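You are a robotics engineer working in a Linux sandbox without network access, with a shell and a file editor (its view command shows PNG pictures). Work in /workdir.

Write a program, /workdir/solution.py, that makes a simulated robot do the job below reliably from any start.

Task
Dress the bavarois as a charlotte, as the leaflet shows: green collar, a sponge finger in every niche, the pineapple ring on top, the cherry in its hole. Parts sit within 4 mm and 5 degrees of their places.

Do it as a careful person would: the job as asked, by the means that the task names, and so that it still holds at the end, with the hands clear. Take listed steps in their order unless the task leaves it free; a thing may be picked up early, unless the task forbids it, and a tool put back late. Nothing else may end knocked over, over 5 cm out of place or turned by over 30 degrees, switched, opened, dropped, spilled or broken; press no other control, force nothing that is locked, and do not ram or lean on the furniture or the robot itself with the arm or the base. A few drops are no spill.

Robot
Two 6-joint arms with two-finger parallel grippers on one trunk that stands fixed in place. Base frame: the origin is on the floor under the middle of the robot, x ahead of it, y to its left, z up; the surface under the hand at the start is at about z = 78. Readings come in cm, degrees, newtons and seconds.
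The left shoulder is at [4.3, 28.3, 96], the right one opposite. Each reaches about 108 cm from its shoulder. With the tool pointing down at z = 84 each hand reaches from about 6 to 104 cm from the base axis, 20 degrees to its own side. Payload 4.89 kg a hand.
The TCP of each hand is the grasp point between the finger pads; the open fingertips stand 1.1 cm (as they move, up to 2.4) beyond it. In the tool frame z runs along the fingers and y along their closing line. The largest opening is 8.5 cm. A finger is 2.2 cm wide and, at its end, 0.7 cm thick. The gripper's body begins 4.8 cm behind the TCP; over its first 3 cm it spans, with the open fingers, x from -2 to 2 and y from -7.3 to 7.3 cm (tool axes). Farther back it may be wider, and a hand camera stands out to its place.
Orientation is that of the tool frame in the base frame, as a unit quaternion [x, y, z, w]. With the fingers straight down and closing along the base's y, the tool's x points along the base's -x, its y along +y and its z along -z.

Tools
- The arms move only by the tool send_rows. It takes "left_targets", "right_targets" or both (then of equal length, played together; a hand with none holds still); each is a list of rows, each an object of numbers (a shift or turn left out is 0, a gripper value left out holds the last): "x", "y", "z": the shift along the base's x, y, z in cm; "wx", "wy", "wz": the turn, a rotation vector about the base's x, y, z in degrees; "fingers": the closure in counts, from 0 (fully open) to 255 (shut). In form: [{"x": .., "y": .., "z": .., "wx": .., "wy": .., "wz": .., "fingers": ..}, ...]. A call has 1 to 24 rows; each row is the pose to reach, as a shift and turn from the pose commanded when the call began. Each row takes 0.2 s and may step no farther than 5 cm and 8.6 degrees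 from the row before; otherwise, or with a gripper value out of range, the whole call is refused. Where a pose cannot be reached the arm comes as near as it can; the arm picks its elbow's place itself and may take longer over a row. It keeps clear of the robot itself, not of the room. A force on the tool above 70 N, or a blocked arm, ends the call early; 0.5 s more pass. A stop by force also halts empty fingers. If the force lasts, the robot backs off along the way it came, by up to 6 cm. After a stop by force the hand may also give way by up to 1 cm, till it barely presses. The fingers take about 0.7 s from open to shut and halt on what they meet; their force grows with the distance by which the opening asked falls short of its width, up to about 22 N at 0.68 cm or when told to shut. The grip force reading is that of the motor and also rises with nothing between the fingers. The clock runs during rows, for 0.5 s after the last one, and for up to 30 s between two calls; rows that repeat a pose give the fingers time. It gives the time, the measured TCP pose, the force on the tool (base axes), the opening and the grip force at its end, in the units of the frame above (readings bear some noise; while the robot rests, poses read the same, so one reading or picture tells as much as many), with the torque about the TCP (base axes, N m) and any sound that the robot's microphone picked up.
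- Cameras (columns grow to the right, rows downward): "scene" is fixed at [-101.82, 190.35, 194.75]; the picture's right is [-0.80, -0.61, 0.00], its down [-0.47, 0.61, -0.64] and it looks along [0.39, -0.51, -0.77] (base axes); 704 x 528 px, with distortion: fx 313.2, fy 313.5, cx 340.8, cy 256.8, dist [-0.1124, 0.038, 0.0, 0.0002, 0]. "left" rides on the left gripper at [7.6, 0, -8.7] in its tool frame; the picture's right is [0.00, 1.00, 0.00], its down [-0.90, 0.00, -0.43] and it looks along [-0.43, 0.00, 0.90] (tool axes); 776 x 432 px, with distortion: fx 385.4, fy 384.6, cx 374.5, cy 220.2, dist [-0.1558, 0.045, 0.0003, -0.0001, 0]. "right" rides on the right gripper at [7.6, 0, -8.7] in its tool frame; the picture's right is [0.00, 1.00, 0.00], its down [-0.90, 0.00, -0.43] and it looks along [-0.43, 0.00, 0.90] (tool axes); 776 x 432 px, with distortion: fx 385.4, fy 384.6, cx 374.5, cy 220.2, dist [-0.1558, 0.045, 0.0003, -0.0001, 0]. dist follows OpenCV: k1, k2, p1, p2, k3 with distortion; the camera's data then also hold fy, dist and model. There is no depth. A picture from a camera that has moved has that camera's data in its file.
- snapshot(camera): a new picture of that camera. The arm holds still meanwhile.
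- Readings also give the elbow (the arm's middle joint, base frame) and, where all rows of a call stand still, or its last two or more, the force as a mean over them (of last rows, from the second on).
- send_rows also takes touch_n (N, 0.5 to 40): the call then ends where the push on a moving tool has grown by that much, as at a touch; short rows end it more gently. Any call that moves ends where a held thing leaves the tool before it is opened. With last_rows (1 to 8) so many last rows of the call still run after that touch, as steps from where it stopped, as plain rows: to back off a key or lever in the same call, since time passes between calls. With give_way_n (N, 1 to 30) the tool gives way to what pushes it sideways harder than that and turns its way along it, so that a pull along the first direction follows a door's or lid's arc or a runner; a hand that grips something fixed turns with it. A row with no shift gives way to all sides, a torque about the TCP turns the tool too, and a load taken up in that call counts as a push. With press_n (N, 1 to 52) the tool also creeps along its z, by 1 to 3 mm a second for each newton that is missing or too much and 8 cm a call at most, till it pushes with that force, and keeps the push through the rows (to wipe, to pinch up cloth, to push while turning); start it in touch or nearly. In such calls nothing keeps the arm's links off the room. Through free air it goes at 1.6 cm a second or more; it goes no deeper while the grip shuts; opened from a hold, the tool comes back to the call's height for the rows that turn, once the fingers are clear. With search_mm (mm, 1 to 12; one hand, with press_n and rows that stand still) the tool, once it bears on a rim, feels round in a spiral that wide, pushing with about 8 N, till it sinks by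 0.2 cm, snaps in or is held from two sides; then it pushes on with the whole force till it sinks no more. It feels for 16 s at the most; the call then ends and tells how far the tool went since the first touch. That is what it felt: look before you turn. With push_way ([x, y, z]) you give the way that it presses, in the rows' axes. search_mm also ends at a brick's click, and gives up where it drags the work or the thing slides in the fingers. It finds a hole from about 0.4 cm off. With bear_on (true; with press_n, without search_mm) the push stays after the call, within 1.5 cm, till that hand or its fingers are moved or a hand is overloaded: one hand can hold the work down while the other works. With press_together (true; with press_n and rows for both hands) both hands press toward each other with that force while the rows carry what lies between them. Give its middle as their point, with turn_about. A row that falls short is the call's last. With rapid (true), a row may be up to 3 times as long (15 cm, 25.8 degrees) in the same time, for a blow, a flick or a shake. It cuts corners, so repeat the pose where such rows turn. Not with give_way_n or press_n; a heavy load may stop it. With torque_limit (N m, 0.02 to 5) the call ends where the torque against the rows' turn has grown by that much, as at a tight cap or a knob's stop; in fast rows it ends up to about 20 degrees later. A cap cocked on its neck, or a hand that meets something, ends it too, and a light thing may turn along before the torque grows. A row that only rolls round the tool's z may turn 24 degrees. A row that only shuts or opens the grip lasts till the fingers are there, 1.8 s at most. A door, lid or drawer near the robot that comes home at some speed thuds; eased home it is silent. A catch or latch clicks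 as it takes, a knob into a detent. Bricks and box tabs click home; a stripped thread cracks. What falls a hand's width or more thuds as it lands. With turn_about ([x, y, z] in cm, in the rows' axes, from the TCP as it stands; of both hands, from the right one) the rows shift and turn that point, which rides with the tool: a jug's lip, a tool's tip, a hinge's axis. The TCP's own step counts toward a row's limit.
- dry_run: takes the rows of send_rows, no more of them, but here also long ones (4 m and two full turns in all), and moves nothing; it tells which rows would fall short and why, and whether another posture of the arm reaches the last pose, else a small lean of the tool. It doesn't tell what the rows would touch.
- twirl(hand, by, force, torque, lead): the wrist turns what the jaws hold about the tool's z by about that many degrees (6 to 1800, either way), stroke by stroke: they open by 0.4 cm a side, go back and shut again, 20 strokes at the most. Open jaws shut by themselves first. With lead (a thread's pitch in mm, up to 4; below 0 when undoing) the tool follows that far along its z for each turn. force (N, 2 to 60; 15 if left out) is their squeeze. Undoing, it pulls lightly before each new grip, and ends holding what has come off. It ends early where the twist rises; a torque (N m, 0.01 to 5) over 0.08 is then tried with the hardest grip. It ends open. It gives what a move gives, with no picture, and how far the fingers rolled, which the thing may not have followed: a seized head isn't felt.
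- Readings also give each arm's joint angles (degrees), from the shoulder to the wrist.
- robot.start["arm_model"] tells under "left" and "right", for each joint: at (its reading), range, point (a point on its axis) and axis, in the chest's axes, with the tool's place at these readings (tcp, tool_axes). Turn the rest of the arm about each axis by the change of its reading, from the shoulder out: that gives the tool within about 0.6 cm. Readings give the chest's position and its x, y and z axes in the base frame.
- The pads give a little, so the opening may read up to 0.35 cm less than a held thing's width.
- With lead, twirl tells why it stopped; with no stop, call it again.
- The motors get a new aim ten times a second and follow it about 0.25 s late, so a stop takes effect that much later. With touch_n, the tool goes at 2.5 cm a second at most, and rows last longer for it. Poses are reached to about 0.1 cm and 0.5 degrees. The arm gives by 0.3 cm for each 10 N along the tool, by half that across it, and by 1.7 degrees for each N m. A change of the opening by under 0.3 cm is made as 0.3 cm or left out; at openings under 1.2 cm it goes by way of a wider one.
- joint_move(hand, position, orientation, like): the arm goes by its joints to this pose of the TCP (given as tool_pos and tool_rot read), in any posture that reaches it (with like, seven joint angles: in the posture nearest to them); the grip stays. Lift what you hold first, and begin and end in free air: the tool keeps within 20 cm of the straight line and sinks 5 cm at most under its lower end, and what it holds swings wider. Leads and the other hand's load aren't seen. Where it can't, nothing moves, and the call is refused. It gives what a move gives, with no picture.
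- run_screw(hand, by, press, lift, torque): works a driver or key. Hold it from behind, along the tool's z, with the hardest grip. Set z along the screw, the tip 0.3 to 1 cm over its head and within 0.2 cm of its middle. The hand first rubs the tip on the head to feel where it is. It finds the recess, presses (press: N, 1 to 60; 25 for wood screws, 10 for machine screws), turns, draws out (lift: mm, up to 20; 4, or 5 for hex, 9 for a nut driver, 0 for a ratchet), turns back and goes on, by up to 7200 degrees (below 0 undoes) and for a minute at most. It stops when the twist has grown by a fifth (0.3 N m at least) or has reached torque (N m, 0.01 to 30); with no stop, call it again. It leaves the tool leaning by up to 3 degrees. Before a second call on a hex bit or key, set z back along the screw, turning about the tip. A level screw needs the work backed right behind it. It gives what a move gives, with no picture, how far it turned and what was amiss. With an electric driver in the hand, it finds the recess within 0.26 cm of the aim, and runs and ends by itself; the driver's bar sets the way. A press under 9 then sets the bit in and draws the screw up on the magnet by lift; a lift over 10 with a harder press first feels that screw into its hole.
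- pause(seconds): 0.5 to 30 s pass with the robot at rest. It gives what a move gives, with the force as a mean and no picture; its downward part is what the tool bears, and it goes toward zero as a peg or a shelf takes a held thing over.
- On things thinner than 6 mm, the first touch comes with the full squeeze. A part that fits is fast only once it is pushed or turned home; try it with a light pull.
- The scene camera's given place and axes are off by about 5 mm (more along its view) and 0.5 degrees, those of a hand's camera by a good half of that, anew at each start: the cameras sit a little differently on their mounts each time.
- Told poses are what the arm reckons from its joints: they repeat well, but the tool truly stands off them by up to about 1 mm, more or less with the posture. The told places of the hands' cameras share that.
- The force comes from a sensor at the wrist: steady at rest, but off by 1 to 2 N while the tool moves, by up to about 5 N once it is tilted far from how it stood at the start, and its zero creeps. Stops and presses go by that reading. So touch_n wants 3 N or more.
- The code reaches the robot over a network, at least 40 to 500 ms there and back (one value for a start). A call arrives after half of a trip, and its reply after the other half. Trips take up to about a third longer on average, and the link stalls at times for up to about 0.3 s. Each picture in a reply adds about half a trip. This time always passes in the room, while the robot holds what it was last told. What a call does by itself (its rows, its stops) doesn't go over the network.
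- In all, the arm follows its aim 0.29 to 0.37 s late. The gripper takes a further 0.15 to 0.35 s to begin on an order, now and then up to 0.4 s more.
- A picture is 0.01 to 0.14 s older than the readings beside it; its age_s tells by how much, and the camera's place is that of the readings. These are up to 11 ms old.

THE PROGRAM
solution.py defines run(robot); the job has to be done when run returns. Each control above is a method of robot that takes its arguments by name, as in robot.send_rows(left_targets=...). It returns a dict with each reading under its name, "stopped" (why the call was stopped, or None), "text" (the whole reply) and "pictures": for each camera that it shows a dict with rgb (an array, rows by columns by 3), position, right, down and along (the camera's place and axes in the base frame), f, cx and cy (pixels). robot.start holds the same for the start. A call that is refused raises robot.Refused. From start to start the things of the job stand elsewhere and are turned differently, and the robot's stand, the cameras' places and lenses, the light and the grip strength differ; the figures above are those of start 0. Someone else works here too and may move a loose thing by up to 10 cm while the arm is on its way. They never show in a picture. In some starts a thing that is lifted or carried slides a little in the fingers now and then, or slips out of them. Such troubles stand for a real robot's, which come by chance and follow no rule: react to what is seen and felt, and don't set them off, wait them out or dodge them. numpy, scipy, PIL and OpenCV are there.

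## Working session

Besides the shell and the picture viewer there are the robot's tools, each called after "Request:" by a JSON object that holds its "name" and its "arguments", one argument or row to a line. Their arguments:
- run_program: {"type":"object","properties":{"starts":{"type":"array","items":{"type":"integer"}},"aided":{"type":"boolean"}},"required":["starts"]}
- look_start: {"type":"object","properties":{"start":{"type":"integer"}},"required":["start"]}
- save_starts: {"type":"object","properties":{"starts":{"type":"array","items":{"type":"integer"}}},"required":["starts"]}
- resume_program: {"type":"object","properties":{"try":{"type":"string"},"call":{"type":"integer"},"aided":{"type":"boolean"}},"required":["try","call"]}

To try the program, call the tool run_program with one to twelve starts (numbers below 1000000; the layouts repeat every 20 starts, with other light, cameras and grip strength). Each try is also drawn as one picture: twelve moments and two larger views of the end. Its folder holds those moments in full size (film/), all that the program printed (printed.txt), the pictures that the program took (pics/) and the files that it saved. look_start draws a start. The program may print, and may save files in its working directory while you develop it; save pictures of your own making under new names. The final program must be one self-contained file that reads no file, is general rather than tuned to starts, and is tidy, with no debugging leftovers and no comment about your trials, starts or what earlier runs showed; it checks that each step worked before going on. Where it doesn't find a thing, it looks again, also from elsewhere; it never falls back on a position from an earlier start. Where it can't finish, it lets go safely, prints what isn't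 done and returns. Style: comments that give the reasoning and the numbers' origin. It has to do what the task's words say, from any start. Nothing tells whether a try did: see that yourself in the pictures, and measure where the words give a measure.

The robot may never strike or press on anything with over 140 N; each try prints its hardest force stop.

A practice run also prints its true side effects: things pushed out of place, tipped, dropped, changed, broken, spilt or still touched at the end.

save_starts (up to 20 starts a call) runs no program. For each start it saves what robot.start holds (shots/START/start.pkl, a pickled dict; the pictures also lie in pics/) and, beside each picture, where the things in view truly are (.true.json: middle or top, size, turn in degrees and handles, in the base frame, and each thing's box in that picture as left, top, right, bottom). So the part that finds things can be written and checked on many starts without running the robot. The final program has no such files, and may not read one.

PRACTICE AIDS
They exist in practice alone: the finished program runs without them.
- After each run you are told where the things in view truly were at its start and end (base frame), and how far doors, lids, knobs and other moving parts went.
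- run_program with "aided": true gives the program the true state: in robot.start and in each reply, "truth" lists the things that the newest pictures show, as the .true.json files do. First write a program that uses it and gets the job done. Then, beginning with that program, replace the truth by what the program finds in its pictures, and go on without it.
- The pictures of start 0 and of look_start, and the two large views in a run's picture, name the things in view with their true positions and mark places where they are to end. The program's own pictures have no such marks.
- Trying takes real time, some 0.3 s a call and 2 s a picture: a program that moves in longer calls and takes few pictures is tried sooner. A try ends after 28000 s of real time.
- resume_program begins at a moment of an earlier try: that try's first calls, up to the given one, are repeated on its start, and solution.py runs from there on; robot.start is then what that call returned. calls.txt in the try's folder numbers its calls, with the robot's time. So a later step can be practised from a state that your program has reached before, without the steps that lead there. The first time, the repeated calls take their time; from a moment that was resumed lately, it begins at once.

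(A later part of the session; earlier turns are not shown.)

Request:
{"name": "run_program", "arguments": {
  "starts": [2,9],
  "aided": true
}}

```text
start 2: the program ran to its end; ended at 142 s after 91 calls; force stops 0; side effects: none; picture: runs/003_start2/film.png
truly, at the start (base frame, cm): bavarois dish middle [71.0, -2.0, 81.4], turned -85.0 degrees; sponge finger middle [66.7, 31.7, 83.0], turned -90.0 degrees; sponge finger middle [66.7, 27.1, 83.0], turned -90.0 degrees; sponge finger middle [66.7, 22.5, 83.0], turned -90.0 degrees; sponge finger middle [66.7, 17.9, 83.0], turned -90.0 degrees; sponge finger middle [66.7, 13.3, 83.0], turned -90.0 degrees; sponge finger middle [72.3, 31.7, 83.0], turned -90.0 degrees; sponge finger middle [72.3, 27.1, 83.0], turned -90.0 degrees; sponge finger middle [72.3, 22.5, 83.0], turned -90.0 degrees; sponge finger middle [72.3, 17.9, 83.0], turned -90.0 degrees; sponge finger middle [72.3, 13.3, 83.0], turned -90.0 degrees; green collar middle [66.4, -40.1, 80.1], turned -37.0 degrees; pineapple ring middle [79.6, -20.9, 79.2], turned 164.0 degrees; cocktail cherry middle [57.4, -20.6, 79.0], turned 6.0 degrees; garnish board middle [68.9, -28.9, 78.5], turned -91.0 degrees; biscuit holder middle [69.5, 22.5, 79.5], turned -90.0 degrees
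truly, at the end (base frame, cm): bavarois dish middle [71.0, -2.0, 81.4], turned -85.0 degrees; sponge finger middle [66.7, 17.9, 83.0], turned -90.0 degrees; sponge finger middle [66.7, 13.3, 83.0], turned -90.0 degrees; sponge finger middle [72.3, 22.5, 83.0], turned -90.0 degrees; sponge finger middle [72.3, 17.9, 83.0], turned -90.0 degrees; sponge finger middle [72.3, 13.3, 83.0], turned -90.0 degrees; green collar middle [66.4, -40.1, 80.1], turned -37.0 degrees; pineapple ring middle [79.6, -20.9, 79.2], turned 164.0 degrees; cocktail cherry middle [57.4, -20.6, 79.0], turned 6.0 degrees; leaflet middle [95.5, -1.5, 91.3], turned -90.0 degrees; biscuit holder middle [69.5, 22.5, 79.5], turned -90.0 degrees; garnish board middle [68.9, -28.9, 78.5], turned -91.0 degrees; kitchen scale tare button middle [85.4, 26.5, 79.9], slid to -0.0 (shut 0.0, open 0.2); teaspoon middle [94.2, -32.6, 83.4], turned -75.0 degrees; kitchen scale middle [94.0, 32.0, 78.9], turned -90.0 degrees
truly, parts that move: kitchen scale tare button slides from 0 (shut) to 2 (open) mm: -0 at the start, -0 to -0 on the way, -0 at the end
. ] -> [66.36, -40.03, 100.03] rot err [-0.11  0.   -0.23] F [-0.1, 0.7, 0.0] M [-0.11, -0.01, -0.01] w 8.51 0.1 None t 93.4 []
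go right [ 45. -35. 108.] -> [45.02, -35.06, 107.88] rot err [ 0.   -0.23 -0.23] F [0.6, 0.1, 0.1] M [0.01, 0.07, 0.0] w 8.51 0.1 None t 95.7 []
go left [ 67.47  22.5  102.53] -> [67.36, 22.52, 102.62] rot err [ 0.11  0.1  -0.01] F [-0.2, -0.6, 0.6] M [0.06, -0.01, -0.03] w 8.51 0.0 None t 98.0 []
go left [65.92 22.5  98.28] -> [66.03, 22.45, 98.19] rot err [-0.46  0.11  0.  ] F [0.1, -0.2, 1.0] M [0.03, 0.02, 0.0] w 8.51 0.1 None t 100.0 []
go left [60.01 22.5  95.38] -> [59.94, 22.59, 95.4] rot err [ 0.14 -0.54 -0.09] F [-0.5, 1.2, 0.4] M [-0.21, -0.04, -0.05] w 8.51 0.1 None t 102.4 []
go left [66.97 19.97 98.28] -> [66.94, 19.88, 98.28] rot err [0.08 0.41 0.03] F [-0.1, -0.3, 0.0] M [0.05, -0.02, 0.0] w 8.51 0.0 None t 105.3 []
go left [69.5  18.92 98.28] -> [69.51, 18.94, 98.28] rot err [-0.16 -0.32  0.16] F [-0.9, -0.4, 1.1] M [0.06, -0.1, 0.0] w 8.51 0.1 None t 108.1 []
go left [69.5  22.61 94.82] -> [69.55, 22.69, 94.81] rot err [0.18 0.26 0.22] F [0.5, -0.8, 0.9] M [0.13, 0.07, -0.01] w 8.51 0.0 None t 110.1 []
go left [66.97 25.03 98.28] -> [67.02, 24.97, 98.26] rot err [ 0.19  0.17 -0.18] F [-0.4, -0.4, 0.3] M [0.07, -0.07, -0.01] w 8.51 0.1 None t 115.0 []
go left [69.5  26.08 98.28] -> [69.42, 26.14, 98.26] rot err [ 0.   -0.16 -0.08] F [-0.5, -0.5, 0.1] M [0.08, -0.07, 0.0] w 8.51 0.1 None t 117.8 []
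go left [ 45.  20. 108.] -> [44.98, 20.02, 108.0] rot err [-0.34 -0.34  0.23] F [0.0, -0.4, 0.5] M [0.06, 0.0, 0.0] w 8.51 0.1 None t 121.9 []
go left [70.04 -2.   97.58] -> [70.1, -2.05, 97.59] rot err [ 0.08  0.44 -0.35] F [-0.2, -0.8, -0.4] M [0.12, -0.01, -0.03] w 8.51 0.2 None t 125.0 []
go left [70.32 -2.68 97.58] -> [70.27, -2.69, 97.62] rot err [ 0.35 -0.41  0.1 ] F [0.1, -0.9, 0.1] M [0.16, 0.01, -0.02] w 8.51 0.0 None t 127.7 []
go left [71.   -3.86 93.57] -> [71.0, -3.89, 93.52] rot err [-0.49 -0.16  0.16] F [0.0, -0.5, 0.6] M [0.08, 0.0, 0.0] w 8.51 0.0 None t 130.6 []
go left [70.   -2.   91.76] -> [70.02, -1.95, 91.8] rot err [ 0.34 -0.23 -0.34] F [0.1, 0.4, 0.6] M [-0.05, 0.01, -0.01] w 8.51 0.1 None t 134.7 []
go left [71.   -0.14 93.57] -> [71.0, -0.12, 93.61] rot err [-0.16 -0.    0.32] F [-0.2, -0.4, 0.7] M [0.07, -0.02, 0.0] w 8.51 0.1 None t 138.7 []
go left [70.32 -1.32 97.58] -> [70.34, -1.38, 97.49] rot err [ 0.12  0.15 -0.25] F [-0.4, -0.2, -0.2] M [0.05, -0.07, -0.03] w 8.51 0.1 None t 141.6 []

start 9: the program ran to its end; ended at 133 s after 91 calls; force stops 0; side effects: none; picture: runs/003_start9/film.png
truly, at the start (base frame, cm): bavarois dish middle [63.5, -1.5, 81.4], turned -90.0 degrees; sponge finger middle [56.7, 31.6, 83.0], turned -91.0 degrees; sponge finger middle [56.6, 27.0, 83.0], turned -91.0 degrees; sponge finger middle [56.5, 22.4, 83.0], turned -91.0 degrees; sponge finger middle [56.5, 17.8, 83.0], turned -91.0 degrees; sponge finger middle [56.4, 13.2, 83.0], turned -91.0 degrees; sponge finger middle [62.3, 31.5, 83.0], turned -91.0 degrees; sponge finger middle [62.2, 26.9, 83.0], turned -91.0 degrees; sponge finger middle [62.1, 22.3, 83.0], turned -91.0 degrees; sponge finger middle [62.1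, 17.7, 83.0], turned -91.0 degrees; sponge finger middle [62.0, 13.1, 83.0], turned -91.0 degrees; green collar middle [62.0, -38.2, 80.1], turned 130.0 degrees; pineapple ring middle [48.6, 4.6, 78.6], turned 170.0 degrees; cocktail cherry middle [74.5, -19.4, 79.0], turned -68.0 degrees; garnish board middle [61.3, -29.5, 78.5], turned -100.0 degrees; biscuit holder middle [59.3, 22.3, 79.5], turned -91.0 degrees
truly, at the end (base frame, cm): bavarois dish middle [63.5, -1.5, 81.4], turned -90.0 degrees; sponge finger middle [56.4, 13.2, 83.0], turned -91.0 degrees; sponge finger middle [62.1, 17.7, 83.0], turned -91.0 degrees; sponge finger middle [62.0, 13.1, 83.0], turned -91.0 degrees; green collar middle [62.0, -38.2, 80.1], turned 130.0 degrees; pineapple ring middle [48.6, 4.6, 78.6], turned 170.0 degrees; cocktail cherry middle [74.5, -19.4, 79.0], turned -68.0 degrees; leaflet middle [85.5, -1.5, 91.3], turned -90.0 degrees; biscuit holder middle [59.3, 22.3, 79.5], turned -91.0 degrees; garnish board middle [61.3, -29.5, 78.5], turned -100.0 degrees; kitchen scale tare button middle [75.4, 26.5, 79.9], slid to -0.0 (shut 0.0, open 0.2); teaspoon middle [84.2, -32.6, 83.4], turned -75.0 degrees; kitchen scale middle [84.0, 32.0, 78.9], turned -90.0 degrees; small black cup middle [84.8, -35.5, 80.8], turned -90.0 degrees
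truly, parts that move: kitchen scale tare button slides from 0 (shut) to 2 (open) mm: -0 at the start, -0 to -0 on the way, -0 at the end
38.2 100. ] -> [61.89, -38.25, 99.98] rot err [ 0.23  0.   -0.11] F [-0.1, -0.3, -0.5] M [0.05, -0.01, -0.01] w 8.51 0.0 None t 88.4 []
go right [ 45. -35. 108.] -> [45.09, -34.99, 108.0] rot err [-0.34  0.   -0.11] F [-0.2, -0.1, -0.3] M [0.02, 0.0, 0.01] w 8.51 0.0 None t 90.3 []
go left [ 57.27  22.3  102.53] -> [57.33, 22.26, 102.47] rot err [ 0.11 -0.02 -0.01] F [0.3, -0.1, 0.5] M [0.0, 0.05, 0.01] w 8.51 0.0 None t 92.2 []
go left [55.72 22.3  98.28] -> [55.69, 22.39, 98.33] rot err [-0.23  0.    0.  ] F [0.2, -0.4, -0.4] M [0.07, 0.04, 0.01] w 8.51 0.2 None t 94.0 []
go left [49.81 22.3  95.38] -> [49.8, 22.25, 95.37] rot err [ 0.   -0.07  0.  ] F [-1.1, 0.1, 0.4] M [0.01, -0.12, -0.01] w 8.51 0.1 None t 96.2 []
go left [56.77 19.77 98.28] -> [56.76, 19.72, 98.38] rot err [ 0.04 -0.11  0.28] F [-0.5, -0.2, -0.1] M [0.02, -0.07, 0.0] w 8.51 0.1 None t 99.0 []
go left [59.3  18.72 98.28] -> [59.29, 18.78, 98.17] rot err [-0.32  0.32 -0.32] F [-0.6, -0.2, -0.1] M [0.0, -0.08, 0.0] w 8.51 0.0 None t 101.6 []
go left [59.3  22.41 94.82] -> [59.26, 22.39, 94.87] rot err [ 0.1  -0.17 -0.07] F [0.4, 0.1, 0.2] M [0.0, 0.06, 0.0] w 8.51 0.1 None t 103.4 []
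go left [56.77 24.83 98.28] -> [56.82, 24.85, 98.24] rot err [0.   0.   0.08] F [0.2, -0.5, -0.4] M [0.08, 0.04, -0.01] w 8.51 0.0 None t 108.2 []
go left [59.3  25.88 98.28] -> [59.3, 25.84, 98.27] rot err [-0.08  0.08 -0.08] F [-0.5, -0.5, -0.2] M [0.06, -0.06, 0.01] w 8.51 0.1 None t 110.8 []
go left [ 45.  20. 108.] -> [44.98, 20.0, 108.04] rot err [ 0.23 -0.11  0.11] F [0.2, -0.2, -0.3] M [0.03, 0.05, 0.01] w 8.51 0.1 None t 114.7 []
go left [62.54 -1.5  97.58] -> [62.55, -1.47, 97.55] rot err [0.12 0.33 0.1 ] F [0.9, -0.2, -0.4] M [0.02, 0.17, 0.0] w 8.51 0.1 None t 117.2 []
go left [62.82 -2.18 97.58] -> [62.87, -2.21, 97.61] rot err [ 0.07 -0.03  0.1 ] F [0.6, 0.6, -0.2] M [-0.08, 0.13, 0.01] w 8.51 0.1 None t 119.8 []
go left [63.5  -3.36 93.57] -> [63.47, -3.38, 93.54] rot err [-0.08 -0.24 -0.16] F [-0.3, -0.2, 0.4] M [0.02, -0.03, 0.01] w 8.51 0.1 None t 122.4 []
go left [62.5  -1.5  91.76] -> [62.47, -1.45, 91.78] rot err [-0.23 -0.34  0.  ] F [0.4, -0.6, -0.3] M [0.09, 0.06, 0.01] w 8.51 0.0 None t 126.2 []
go left [63.5   0.36 93.57] -> [63.56, 0.36, 93.57] rot err [-0.08 -0.24 -0.08] F [0.3, -0.2, -0.3] M [0.03, 0.06, 0.0] w 8.51 0.0 None t 130.0 []
go left [62.82 -0.82 97.58] -> [62.75, -0.84, 97.59] rot err [0.34 0.29 0.11] F [0.6, 0.3, -0.5] M [-0.03, 0.1, 0.02] w 8.51 0.0 None t 132.6 []
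```

```bash
cd /workdir; cat > geo.py <<'E'
import numpy as np, cv2, pickle
from scipy.spatial.transform import Rotation as Rot
def load(f):
    r=pickle.load(open(f,'rb')); p=list(r['pictures'].values())[0]; p['truth']=r.get('truth'); p['state']=r.get('state'); return p
def proj(p,X,cal=None):
    R=np.array([p['right'],p['down'],p['along']]); C=(np.asarray(X,float)-p['position'])@R.T
    if cal is not None: C=Rot.from_rotvec(cal[3:],degrees=True).apply(C-cal[:3])
    x=C[...,0]/C[...,2]; y=C[...,1]/C[...,2]; r2=x*x+y*y; k1,k2,p1,p2,k3=p['dist']
    g=1+k1*r2+k2*r2*r2+k3*r2**3
    return np.stack([p['f']*(x*g+2*p1*x*y+p2*(r2+2*x*x))+p['cx'],p['fy']*(y*g+p1*(r2+2*y*y)+2*p2*x*y)+p['cy']],-1)
def crop(p,X,r,sc):
    u=proj(p,X); M=np.array([[sc,0,-sc*(u[0]-r)],[0,sc,-sc*(u[1]-r)]])
    return cv2.warpAffine(p['rgb'][:,:,::-1],M,(int(2*r*sc),int(2*r*sc)),flags=cv2.INTER_CUBIC)
E
python3 - <<'E'
from geo import *
rows=[]
for run,P in (('003_start2',[57.4,-20.6,79]),('003_start9',[74.5,-19.4,79])):
    rows.append(np.hstack([crop(load(f'runs/{run}/snap_cherry{k}.pkl'),P,42,4) for k in range(5)]))
rows.append(np.hstack([crop(load(f'runs/002_start0/snap_{k}.pkl'),[49.1,-4.7,79],42,4) for k in (6,7,8,9)]+[np.zeros((336,336,3),np.uint8)]))
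im=np.vstack(rows); cv2.imwrite('a.png',(255*(im/255.)**0.7).astype(np.uint8))
E
ls runs/003_start2/pics | tr '\n' ' ' | sed 's/[0-9a-z_]*.json//g'
```

```text
 000_left.png  000_right.png  000_scene.png  003_right.png  006_right.png  008_right.png  010_right.png  013_right.png  016_right.png  018_right.png  021_right.png  023_right.png  025_right.png  028_right.png  031_right.png  034_right.png  037_right.png  039_right.png  042_right.png  044_right.png  050_right.png  052_right.png  055_right.png  057_right.png  060_right.png  065_right.png  068_right.png  070_right.png  073_right.png  075_right.png  080_left.png  083_left.png  085_left.png  088_left.png  090_left.png  092_left.png  095_left.png  097_left.png  101_left.png  103_left.png  106_left.png  108_left.png  111_left.png  113_left.png 
```

View /workdir/a.png

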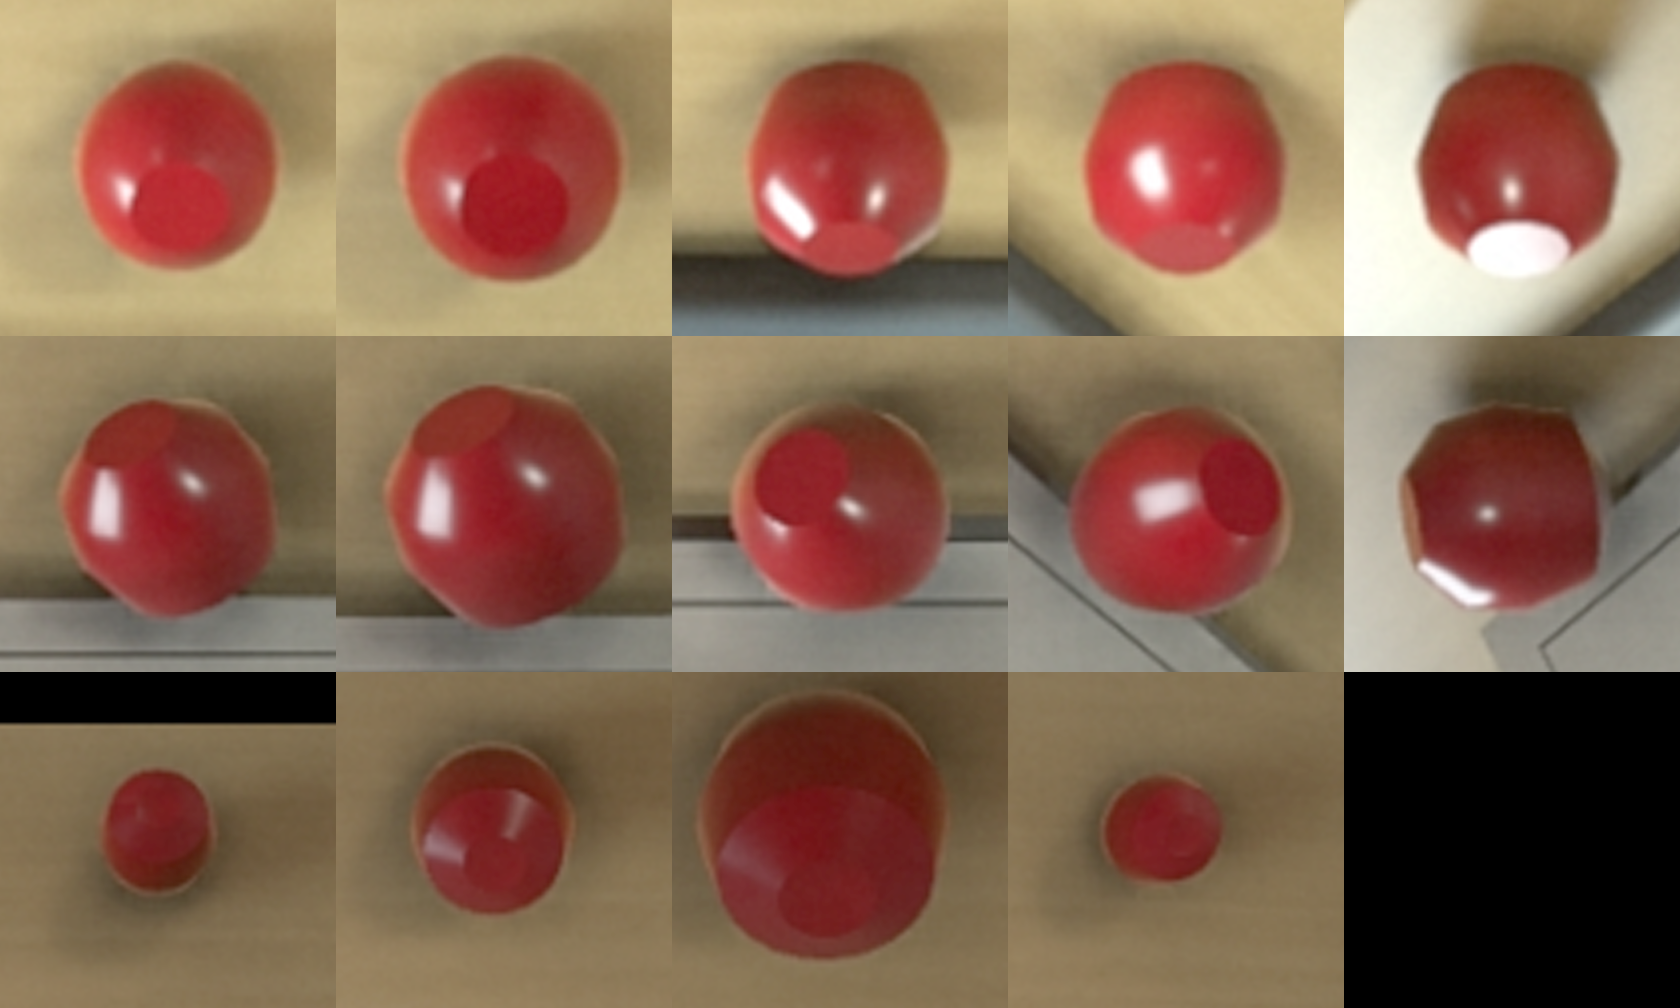

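```bash
cd /workdir; python3 - <<'E'
from geo import *
R='runs/003_start2/snap_'
a=np.hstack([crop(load(R+f'holder{k}.pkl'),[69.5,22.5,84],110,2.2) for k in (1,2,4,5)])
b=np.hstack([crop(load(R+f'ring{k}.pkl'),[79.6,-20.9,79.2],110,2.2) for k in (1,4)]+[crop(load(R+f'collar{k}.pkl'),[66.4,-40.1,80.1],160,2.2*110/160) for k in (1,4)])
cv2.imwrite('a.png',np.vstack([a,b[:,:a.shape[1]]]))
a=np.hstack([crop(load(R+f'dish{k}.pkl'),[71,-2,81],190,2.2) for k in (5,6)])
cv2.imwrite('b.png',a)
E
```

```text
(no output)
```

View /workdir/a.png

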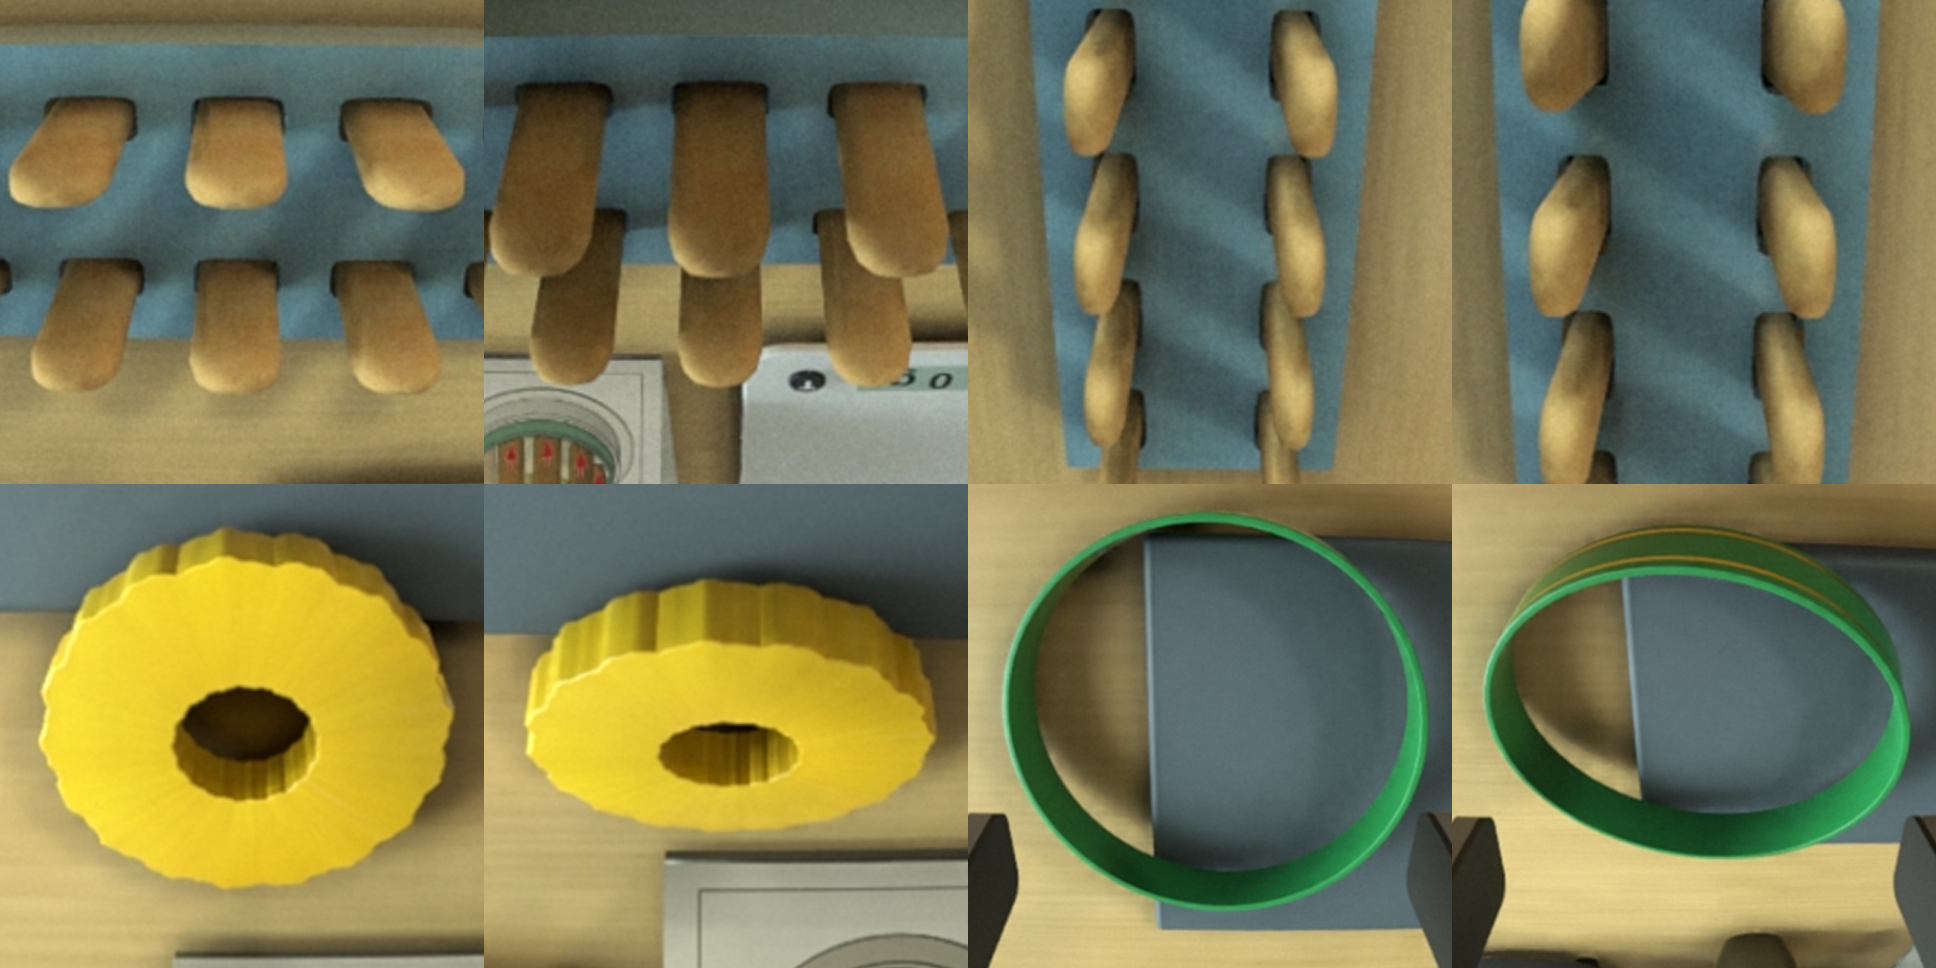

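View /workdir/b.png

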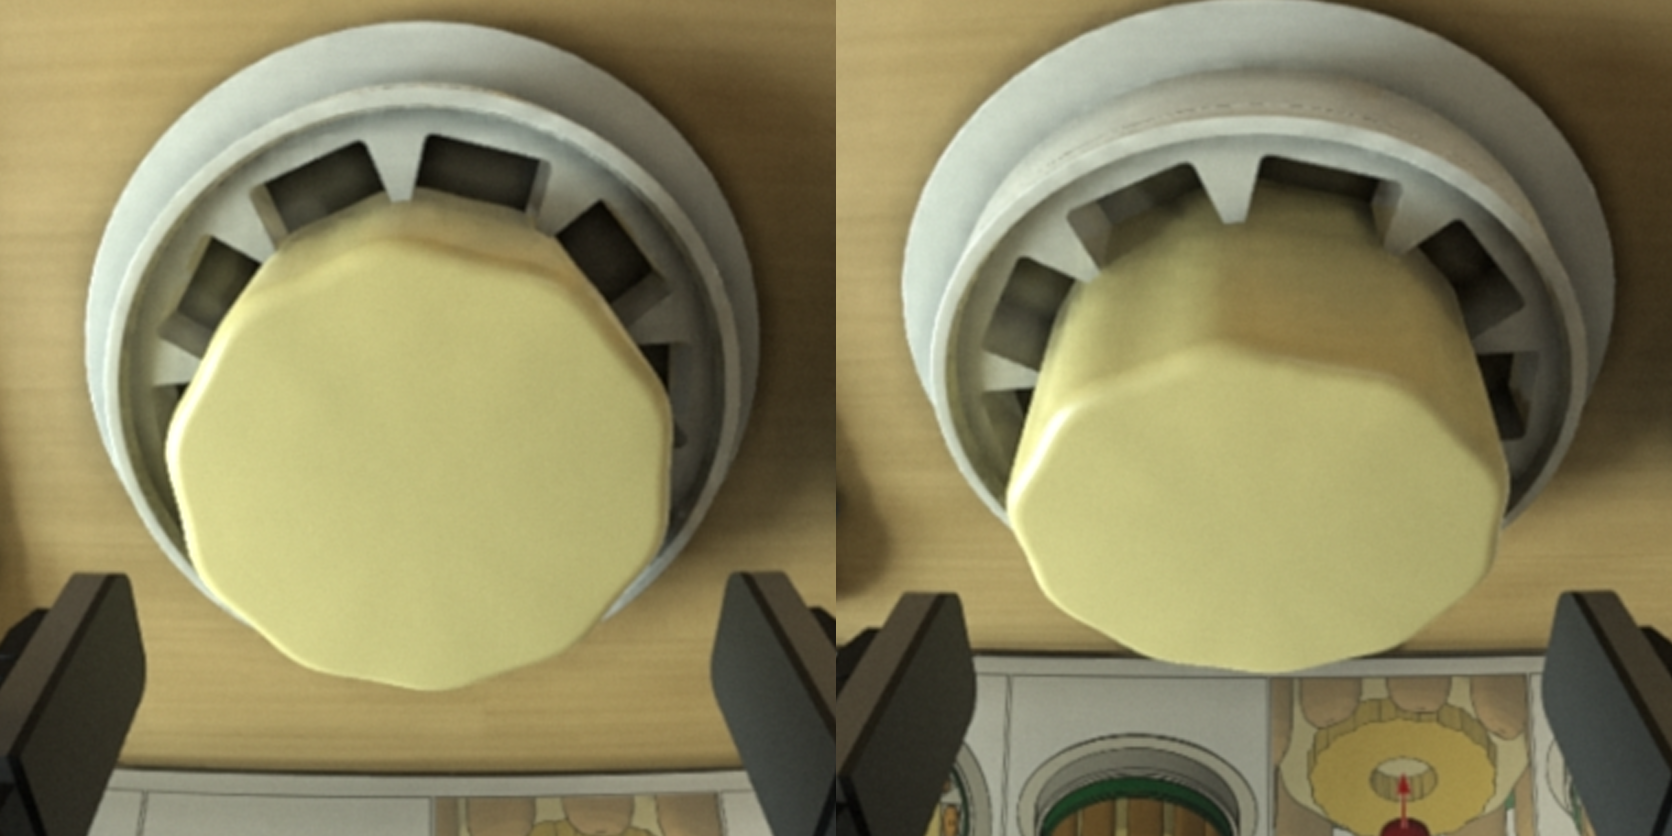

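```bash
cd /workdir; python3 - <<'E'
from geo import *
rows=[]
for R,P in (('runs/003_start2/snap_',[66.4,-40.1,80.1]),('runs/003_start9/snap_',[62,-38.2,80.1])):
    rows.append(np.hstack([crop(load(R+f'collar{k}.pkl'),P,160,1.2) for k in range(5)]))
x=[crop(load(f'runs/002_start0/snap_{k}.pkl'),[64.3,-43.1,79.9],80,2.4) for k in (1,7,9)]
p=cv2.imread('runs/002_start0/pics/008_right.png')[::-1,::-1]
x+=[cv2.resize(p[105:215,398:508],(384,384),interpolation=cv2.INTER_CUBIC)*1,cv2.resize(p[235:345,510:620],(384,384),interpolation=cv2.INTER_CUBIC)]
rows.append(np.hstack(x))
im=np.vstack(rows); cv2.imwrite('a.png',(255*(im/255.)**0.75).astype(np.uint8))
E
```

```text
(no output)
```

View /workdir/a.png

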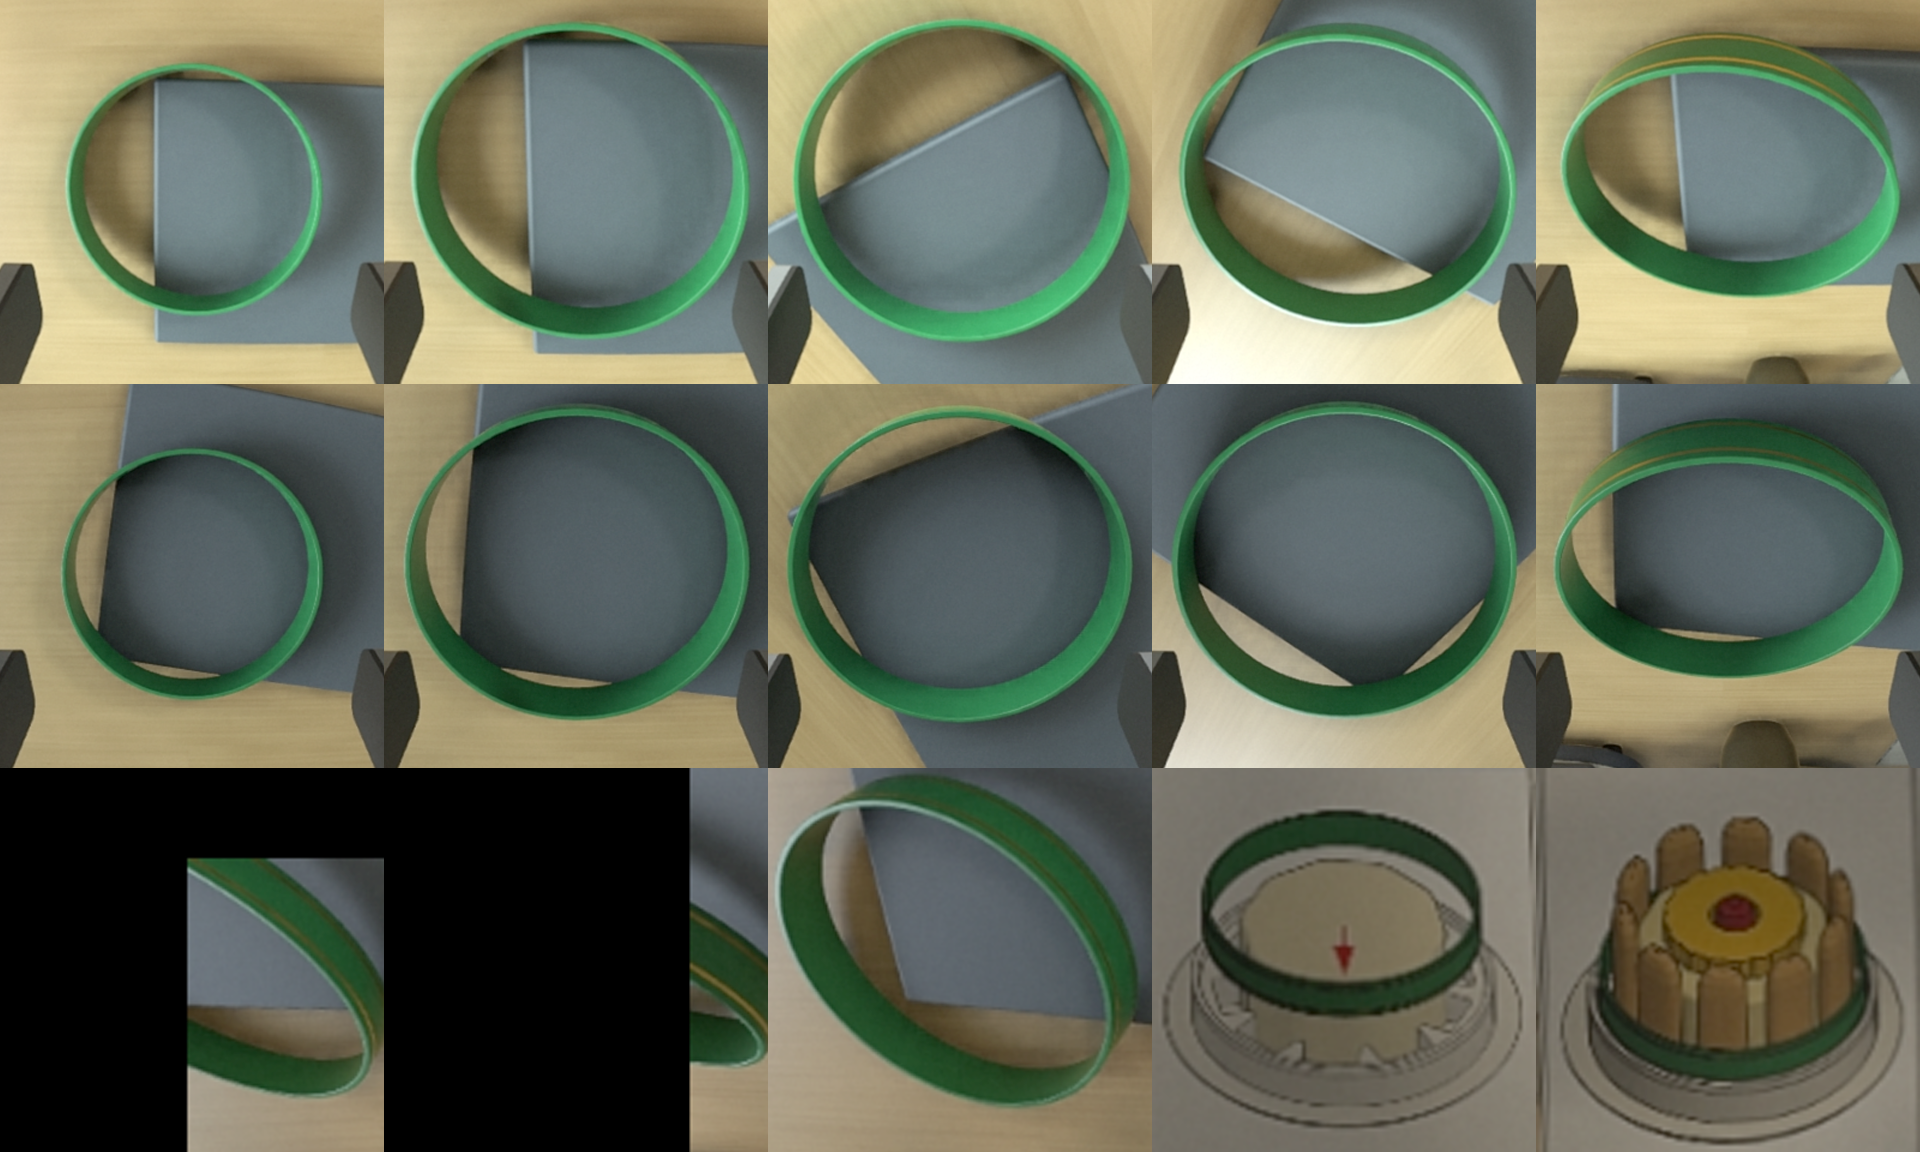

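```bash
cd /workdir; cat > dishgeo.py <<'E'
from geo import *
from scipy.optimize import least_squares
from scipy import ndimage as ni
import sys
G0=dict(rp=9.0,zp=0.5,rwo=7.6,rwi=7.25,zw=3.4,zl=2.8,rpo=6.55,hw=1.5,ab=4.85,zb=6.8)
def model(g,dx):
    P=[];T=[];K=[]
    a=np.linspace(0,2*np.pi,90,endpoint=False); c,s=np.cos(a),np.sin(a)
    for k,(r,z) in enumerate(((g['rp'],g['zp']),(g['rwo'],g['zw']),(g['rwi'],g['zw']))):
        P.append(np.c_[r*c,r*s,z+0*c]);T.append(np.c_[-s,c,0*c]);K+=[k]*90
    for i in range(10):
        t=np.radians(dx[3]+36*i); e=np.array([np.cos(t),np.sin(t),0]); u=np.array([-e[1],e[0],0]); z=np.array([0,0,1.])
        for v in np.linspace(-1.1,1.1,7):
            P.append([e*g['rpo']+u*v+z*g['zl']]);T.append([u]);K.append(3)
            P.append([e*g['ab']+u*v+z*g['zb']]);T.append([u]);K.append(5)
        for v in np.linspace(5.35,6.25,4):
            for sg in (1,-1):
                P.append([e*v+u*sg*g['hw']+z*g['zl']]);T.append([-e*sg]);K.append(4)
    return np.vstack(P)+dx[:3],np.vstack(T),np.array(K)
def hidden(P,cam,c,r,z):
    # line of sight passes the disc of radius r at height z
    t=(c[2]+z-P[:,2])/(cam[2]-P[:,2]); Q=P+(cam-P)*t[:,None]
    A=P[:,:2]-c[:2];B=Q[:,:2]-c[:2];d=B-A; s=np.clip(-(A*d).sum(1)/((d*d).sum(1)+1e-9),0,1)
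    return np.linalg.norm(A+d*s[:,None],axis=1)<r, np.linalg.norm(B,axis=1)
def vis(P,T,K,p,dx,g):
    cam=p['position']; c=dx[:3]
    hb,_=hidden(P,cam,c,5.3,6.9); hw,rb=hidden(P,cam,c,7.8,g['zw'])
    out=np.c_[T[:,1],-T[:,0],0*T[:,0]]; face=((cam-P)*out).sum(1)/np.linalg.norm(cam-P,axis=1)
    v=np.where(K==5,face<-0.02,~hb)
    v&=np.where(K==0,~hw,True); v&=np.where((K==3)|(K==4),rb<7.0,True)
    v&=np.where((K==3)|(K==4),face>0.03,True)
    u=proj(p,P); v&=(u[:,0]>10)&(u[:,0]<766)&(u[:,1]>10)&(u[:,1]<422)&~((u[:,1]>262)&(np.abs(u[:,0]-374)>110))
    return v
def feats(p):
    im=cv2.GaussianBlur(p['rgb'].astype(np.float32),(0,0),0.7)+4
    lum=im.mean(2)/np.median(im); ch=(im[...,0]-im[...,2])/np.median(im); ye=((im[...,0]+im[...,1])/2-im[...,2])/np.median(im)
    return [ch,-lum,lum,lum,lum,-ye]
def run(dirn,pre,n,D,yaw,free):
    ps=[load(f'runs/{dirn}/snap_{pre}{k}.pkl') for k in range(n)]
    for p in ps:p['F']=feats(p)
    return dict(ps=ps,dx=np.array([D[0],D[1],78,yaw],float),cal=np.zeros(6))
sets=[run('003_start2','dish',12,[71,-2],-85,1),run('003_start9','dish',12,[63.5,-1.5],-90,1),run('003_start2','ldish',6,[71,-2],-85,1),run('003_start9','ldish',6,[63.5,-1.5],-90,1)]
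g=dict(G0); names=list(g)
for it,rng in enumerate((9,7,5,4,3,3,2.5,2.5)):
    for S in sets:
        P,T,K=model(g,S['dx']); S['obs']=[]
        for p in S['ps']:
            v=np.where(vis(P,T,K,p,S['dx'],g))[0]
            if it<2: v=v[np.isin(K[v],(0,5,3,4))]
            out=np.c_[T[:,1],-T[:,0],0*T[:,0]]
            u=proj(p,P[v],S['cal']); t=proj(p,P[v]+0.05*T[v],S['cal'])-u; t/=np.linalg.norm(t,axis=1)[:,None]; n=np.c_[t[:,1],-t[:,0]]
            n*=np.sign(((proj(p,P[v]+0.05*out[v],S['cal'])-u)*n).sum(1))[:,None]
            s=np.arange(-rng-1,rng+1.01,0.25); Q=u[:,None]+n[:,None]*s[None,:,None]
            pr=np.zeros(Q.shape[:2])
            for k in range(6):
                m=K[v]==k; pr[m]=sum(ni.map_coordinates(p['F'][k],[Q[m][...,1]+o*t[m,1:2],Q[m][...,0]+o*t[m,0:1]],order=1) for o in(-1,0,1))/3
            d=ni.gaussian_filter1d(pr,2,axis=1,order=1)[:,4:-4]*4; j=d.argmax(1); ok=(d.max(1)>0.02)&(j>0)&(j<d.shape[1]-1)
            S['obs'].append((v[ok],(u+n*s[4:-4][j][:,None])[ok],n[ok]))
    def res(x,split=False):
        gg=dict(zip(names,x[:len(names)])); R=[];KK=[]
        for i,S in enumerate(sets):
            y=x[len(names)+10*i:][:10]; P,T,K=model(gg,y[:4])
            for p,(v,q,n) in zip(S['ps'],S['obs']): R.append(((proj(p,P[v],y[4:])-q)*n).sum(1));KK.append(K[v])
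        if split: return np.concatenate(R),np.concatenate(KK)
        for i,S in enumerate(sets):
            y=x[len(names)+10*i:][:10]; R.append(np.r_[(y[2]-78)*200,y[4:]*3])
        R.append([(gg['rp']-9)*0.1,(gg['rwo']-g['rwo'])*1,(gg['rwi']-g['rwi'])*1,(gg['zw']-g['zw'])])
        return np.concatenate(R)
    x=np.r_[list(g.values()),np.concatenate([np.r_[S['dx'],S['cal']] for S in sets])]
    x=least_squares(res,x,loss='soft_l1',f_scale=0.5,max_nfev=6).x
    g=dict(zip(names,x[:len(names)]))
    for i,S in enumerate(sets): y=x[len(names)+10*i:][:10]; S['dx']=y[:4]; S['cal']=y[4:]
    r,K=res(x,True); print(it,{k:round(float(v),2) for k,v in g.items()},[(int((K==k).sum()),round(float(np.median(np.abs(r[K==k]))),2)) for k in range(6) if (K==k).any()])
for S in sets: print(S['dx'].round(2),S['cal'].round(2))
ims=[]
for S,k in ((sets[0],5),(sets[0],6),(sets[1],3),(sets[1],11)):
    p=S['ps'][k]; P,T,K=model(g,S['dx']); u0=proj(p,S['dx'][:3]+[0,0,3]); im=crop(p,S['dx'][:3]+[0,0,3],180,2.4)
    for u in proj(p,P[vis(P,T,K,p,S['dx'],g)],S['cal']): cv2.circle(im,tuple(np.round((u-u0+180)*2.4).astype(int)),1,(0,0,255),-1)
    ims.append(im)
cv2.imwrite('a.png',np.hstack(ims[:2]))
pickle.dump([(S['dx'],S['cal']) for S in sets],open('cals.pkl','wb'))
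E
time python3 dishgeo.py
```

```text
0 {'rp': 9.08, 'zp': 0.58, 'rwo': 7.6, 'rwi': 7.25, 'zw': 3.4, 'zl': 2.8, 'rpo': 6.61, 'hw': 1.45, 'ab': 5.0, 'zb': 6.68} [(1859, 0.73), (296, 1.18), (608, 0.96), (1692, 1.42)]
1 {'rp': 9.11, 'zp': 0.66, 'rwo': 7.6, 'rwi': 7.25, 'zw': 3.4, 'zl': 2.79, 'rpo': 6.62, 'hw': 1.44, 'ab': 5.07, 'zb': 6.67} [(2003, 0.36), (299, 0.45), (608, 0.36), (1734, 0.45)]
2 {'rp': 9.08, 'zp': 0.77, 'rwo': 7.69, 'rwi': 7.32, 'zw': 3.29, 'zl': 2.8, 'rpo': 6.6, 'hw': 1.43, 'ab': 5.07, 'zb': 6.66} [(2074, 0.26), (2389, 0.44), (2674, 0.26), (300, 0.32), (611, 0.29), (1736, 0.35)]
3 {'rp': 8.96, 'zp': 0.89, 'rwo': 7.6, 'rwi': 7.23, 'zw': 3.33, 'zl': 2.82, 'rpo': 6.5, 'hw': 1.4, 'ab': 5.02, 'zb': 6.64} [(2152, 0.18), (2443, 0.36), (2670, 0.21), (300, 0.25), (612, 0.18), (1706, 0.3)]
4 {'rp': 8.95, 'zp': 0.89, 'rwo': 7.6, 'rwi': 7.23, 'zw': 3.32, 'zl': 2.81, 'rpo': 6.5, 'hw': 1.4, 'ab': 5.02, 'zb': 6.64} [(2057, 0.24), (2455, 0.29), (2610, 0.24), (307, 0.26), (614, 0.22), (1642, 0.27)]
5 {'rp': 8.95, 'zp': 0.89, 'rwo': 7.6, 'rwi': 7.23, 'zw': 3.32, 'zl': 2.81, 'rpo': 6.5, 'hw': 1.4, 'ab': 5.02, 'zb': 6.65} [(2054, 0.25), (2447, 0.26), (2579, 0.25), (307, 0.26), (612, 0.24), (1636, 0.25)]
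6 {'rp': 8.95, 'zp': 0.9, 'rwo': 7.6, 'rwi': 7.23, 'zw': 3.33, 'zl': 2.82, 'rpo': 6.5, 'hw': 1.4, 'ab': 5.02, 'zb': 6.67} [(2057, 0.25), (2418, 0.27), (2584, 0.24), (307, 0.27), (612, 0.25), (1615, 0.26)]
7 {'rp': 8.95, 'zp': 0.9, 'rwo': 7.6, 'rwi': 7.23, 'zw': 3.33, 'zl': 2.82, 'rpo': 6.5, 'hw': 1.4, 'ab': 5.02, 'zb': 6.67} [(2058, 0.25), (2416, 0.25), (2601, 0.25), (307, 0.25), (614, 0.25), (1614, 0.25)]
[ 71.04  -2.    78.04 -84.42] [-0.12  0.01 -0.01  0.05 -0.11  0.17]
[ 63.48  -1.45  78.   -89.82] [-0.04  0.05  0.33 -0.21 -0.31  0.1 ]
[ 71.22  -2.03  78.   -84.38] [ 0.12  0.28  0.56 -0.31 -0.01  0.58]
[ 63.47  -1.8   78.   -90.1 ] [ 0.07  0.45  0.27 -0.43  0.05  0.08]
real	0m17.643s
user	0m21.728s
sys	0m0.477s
```

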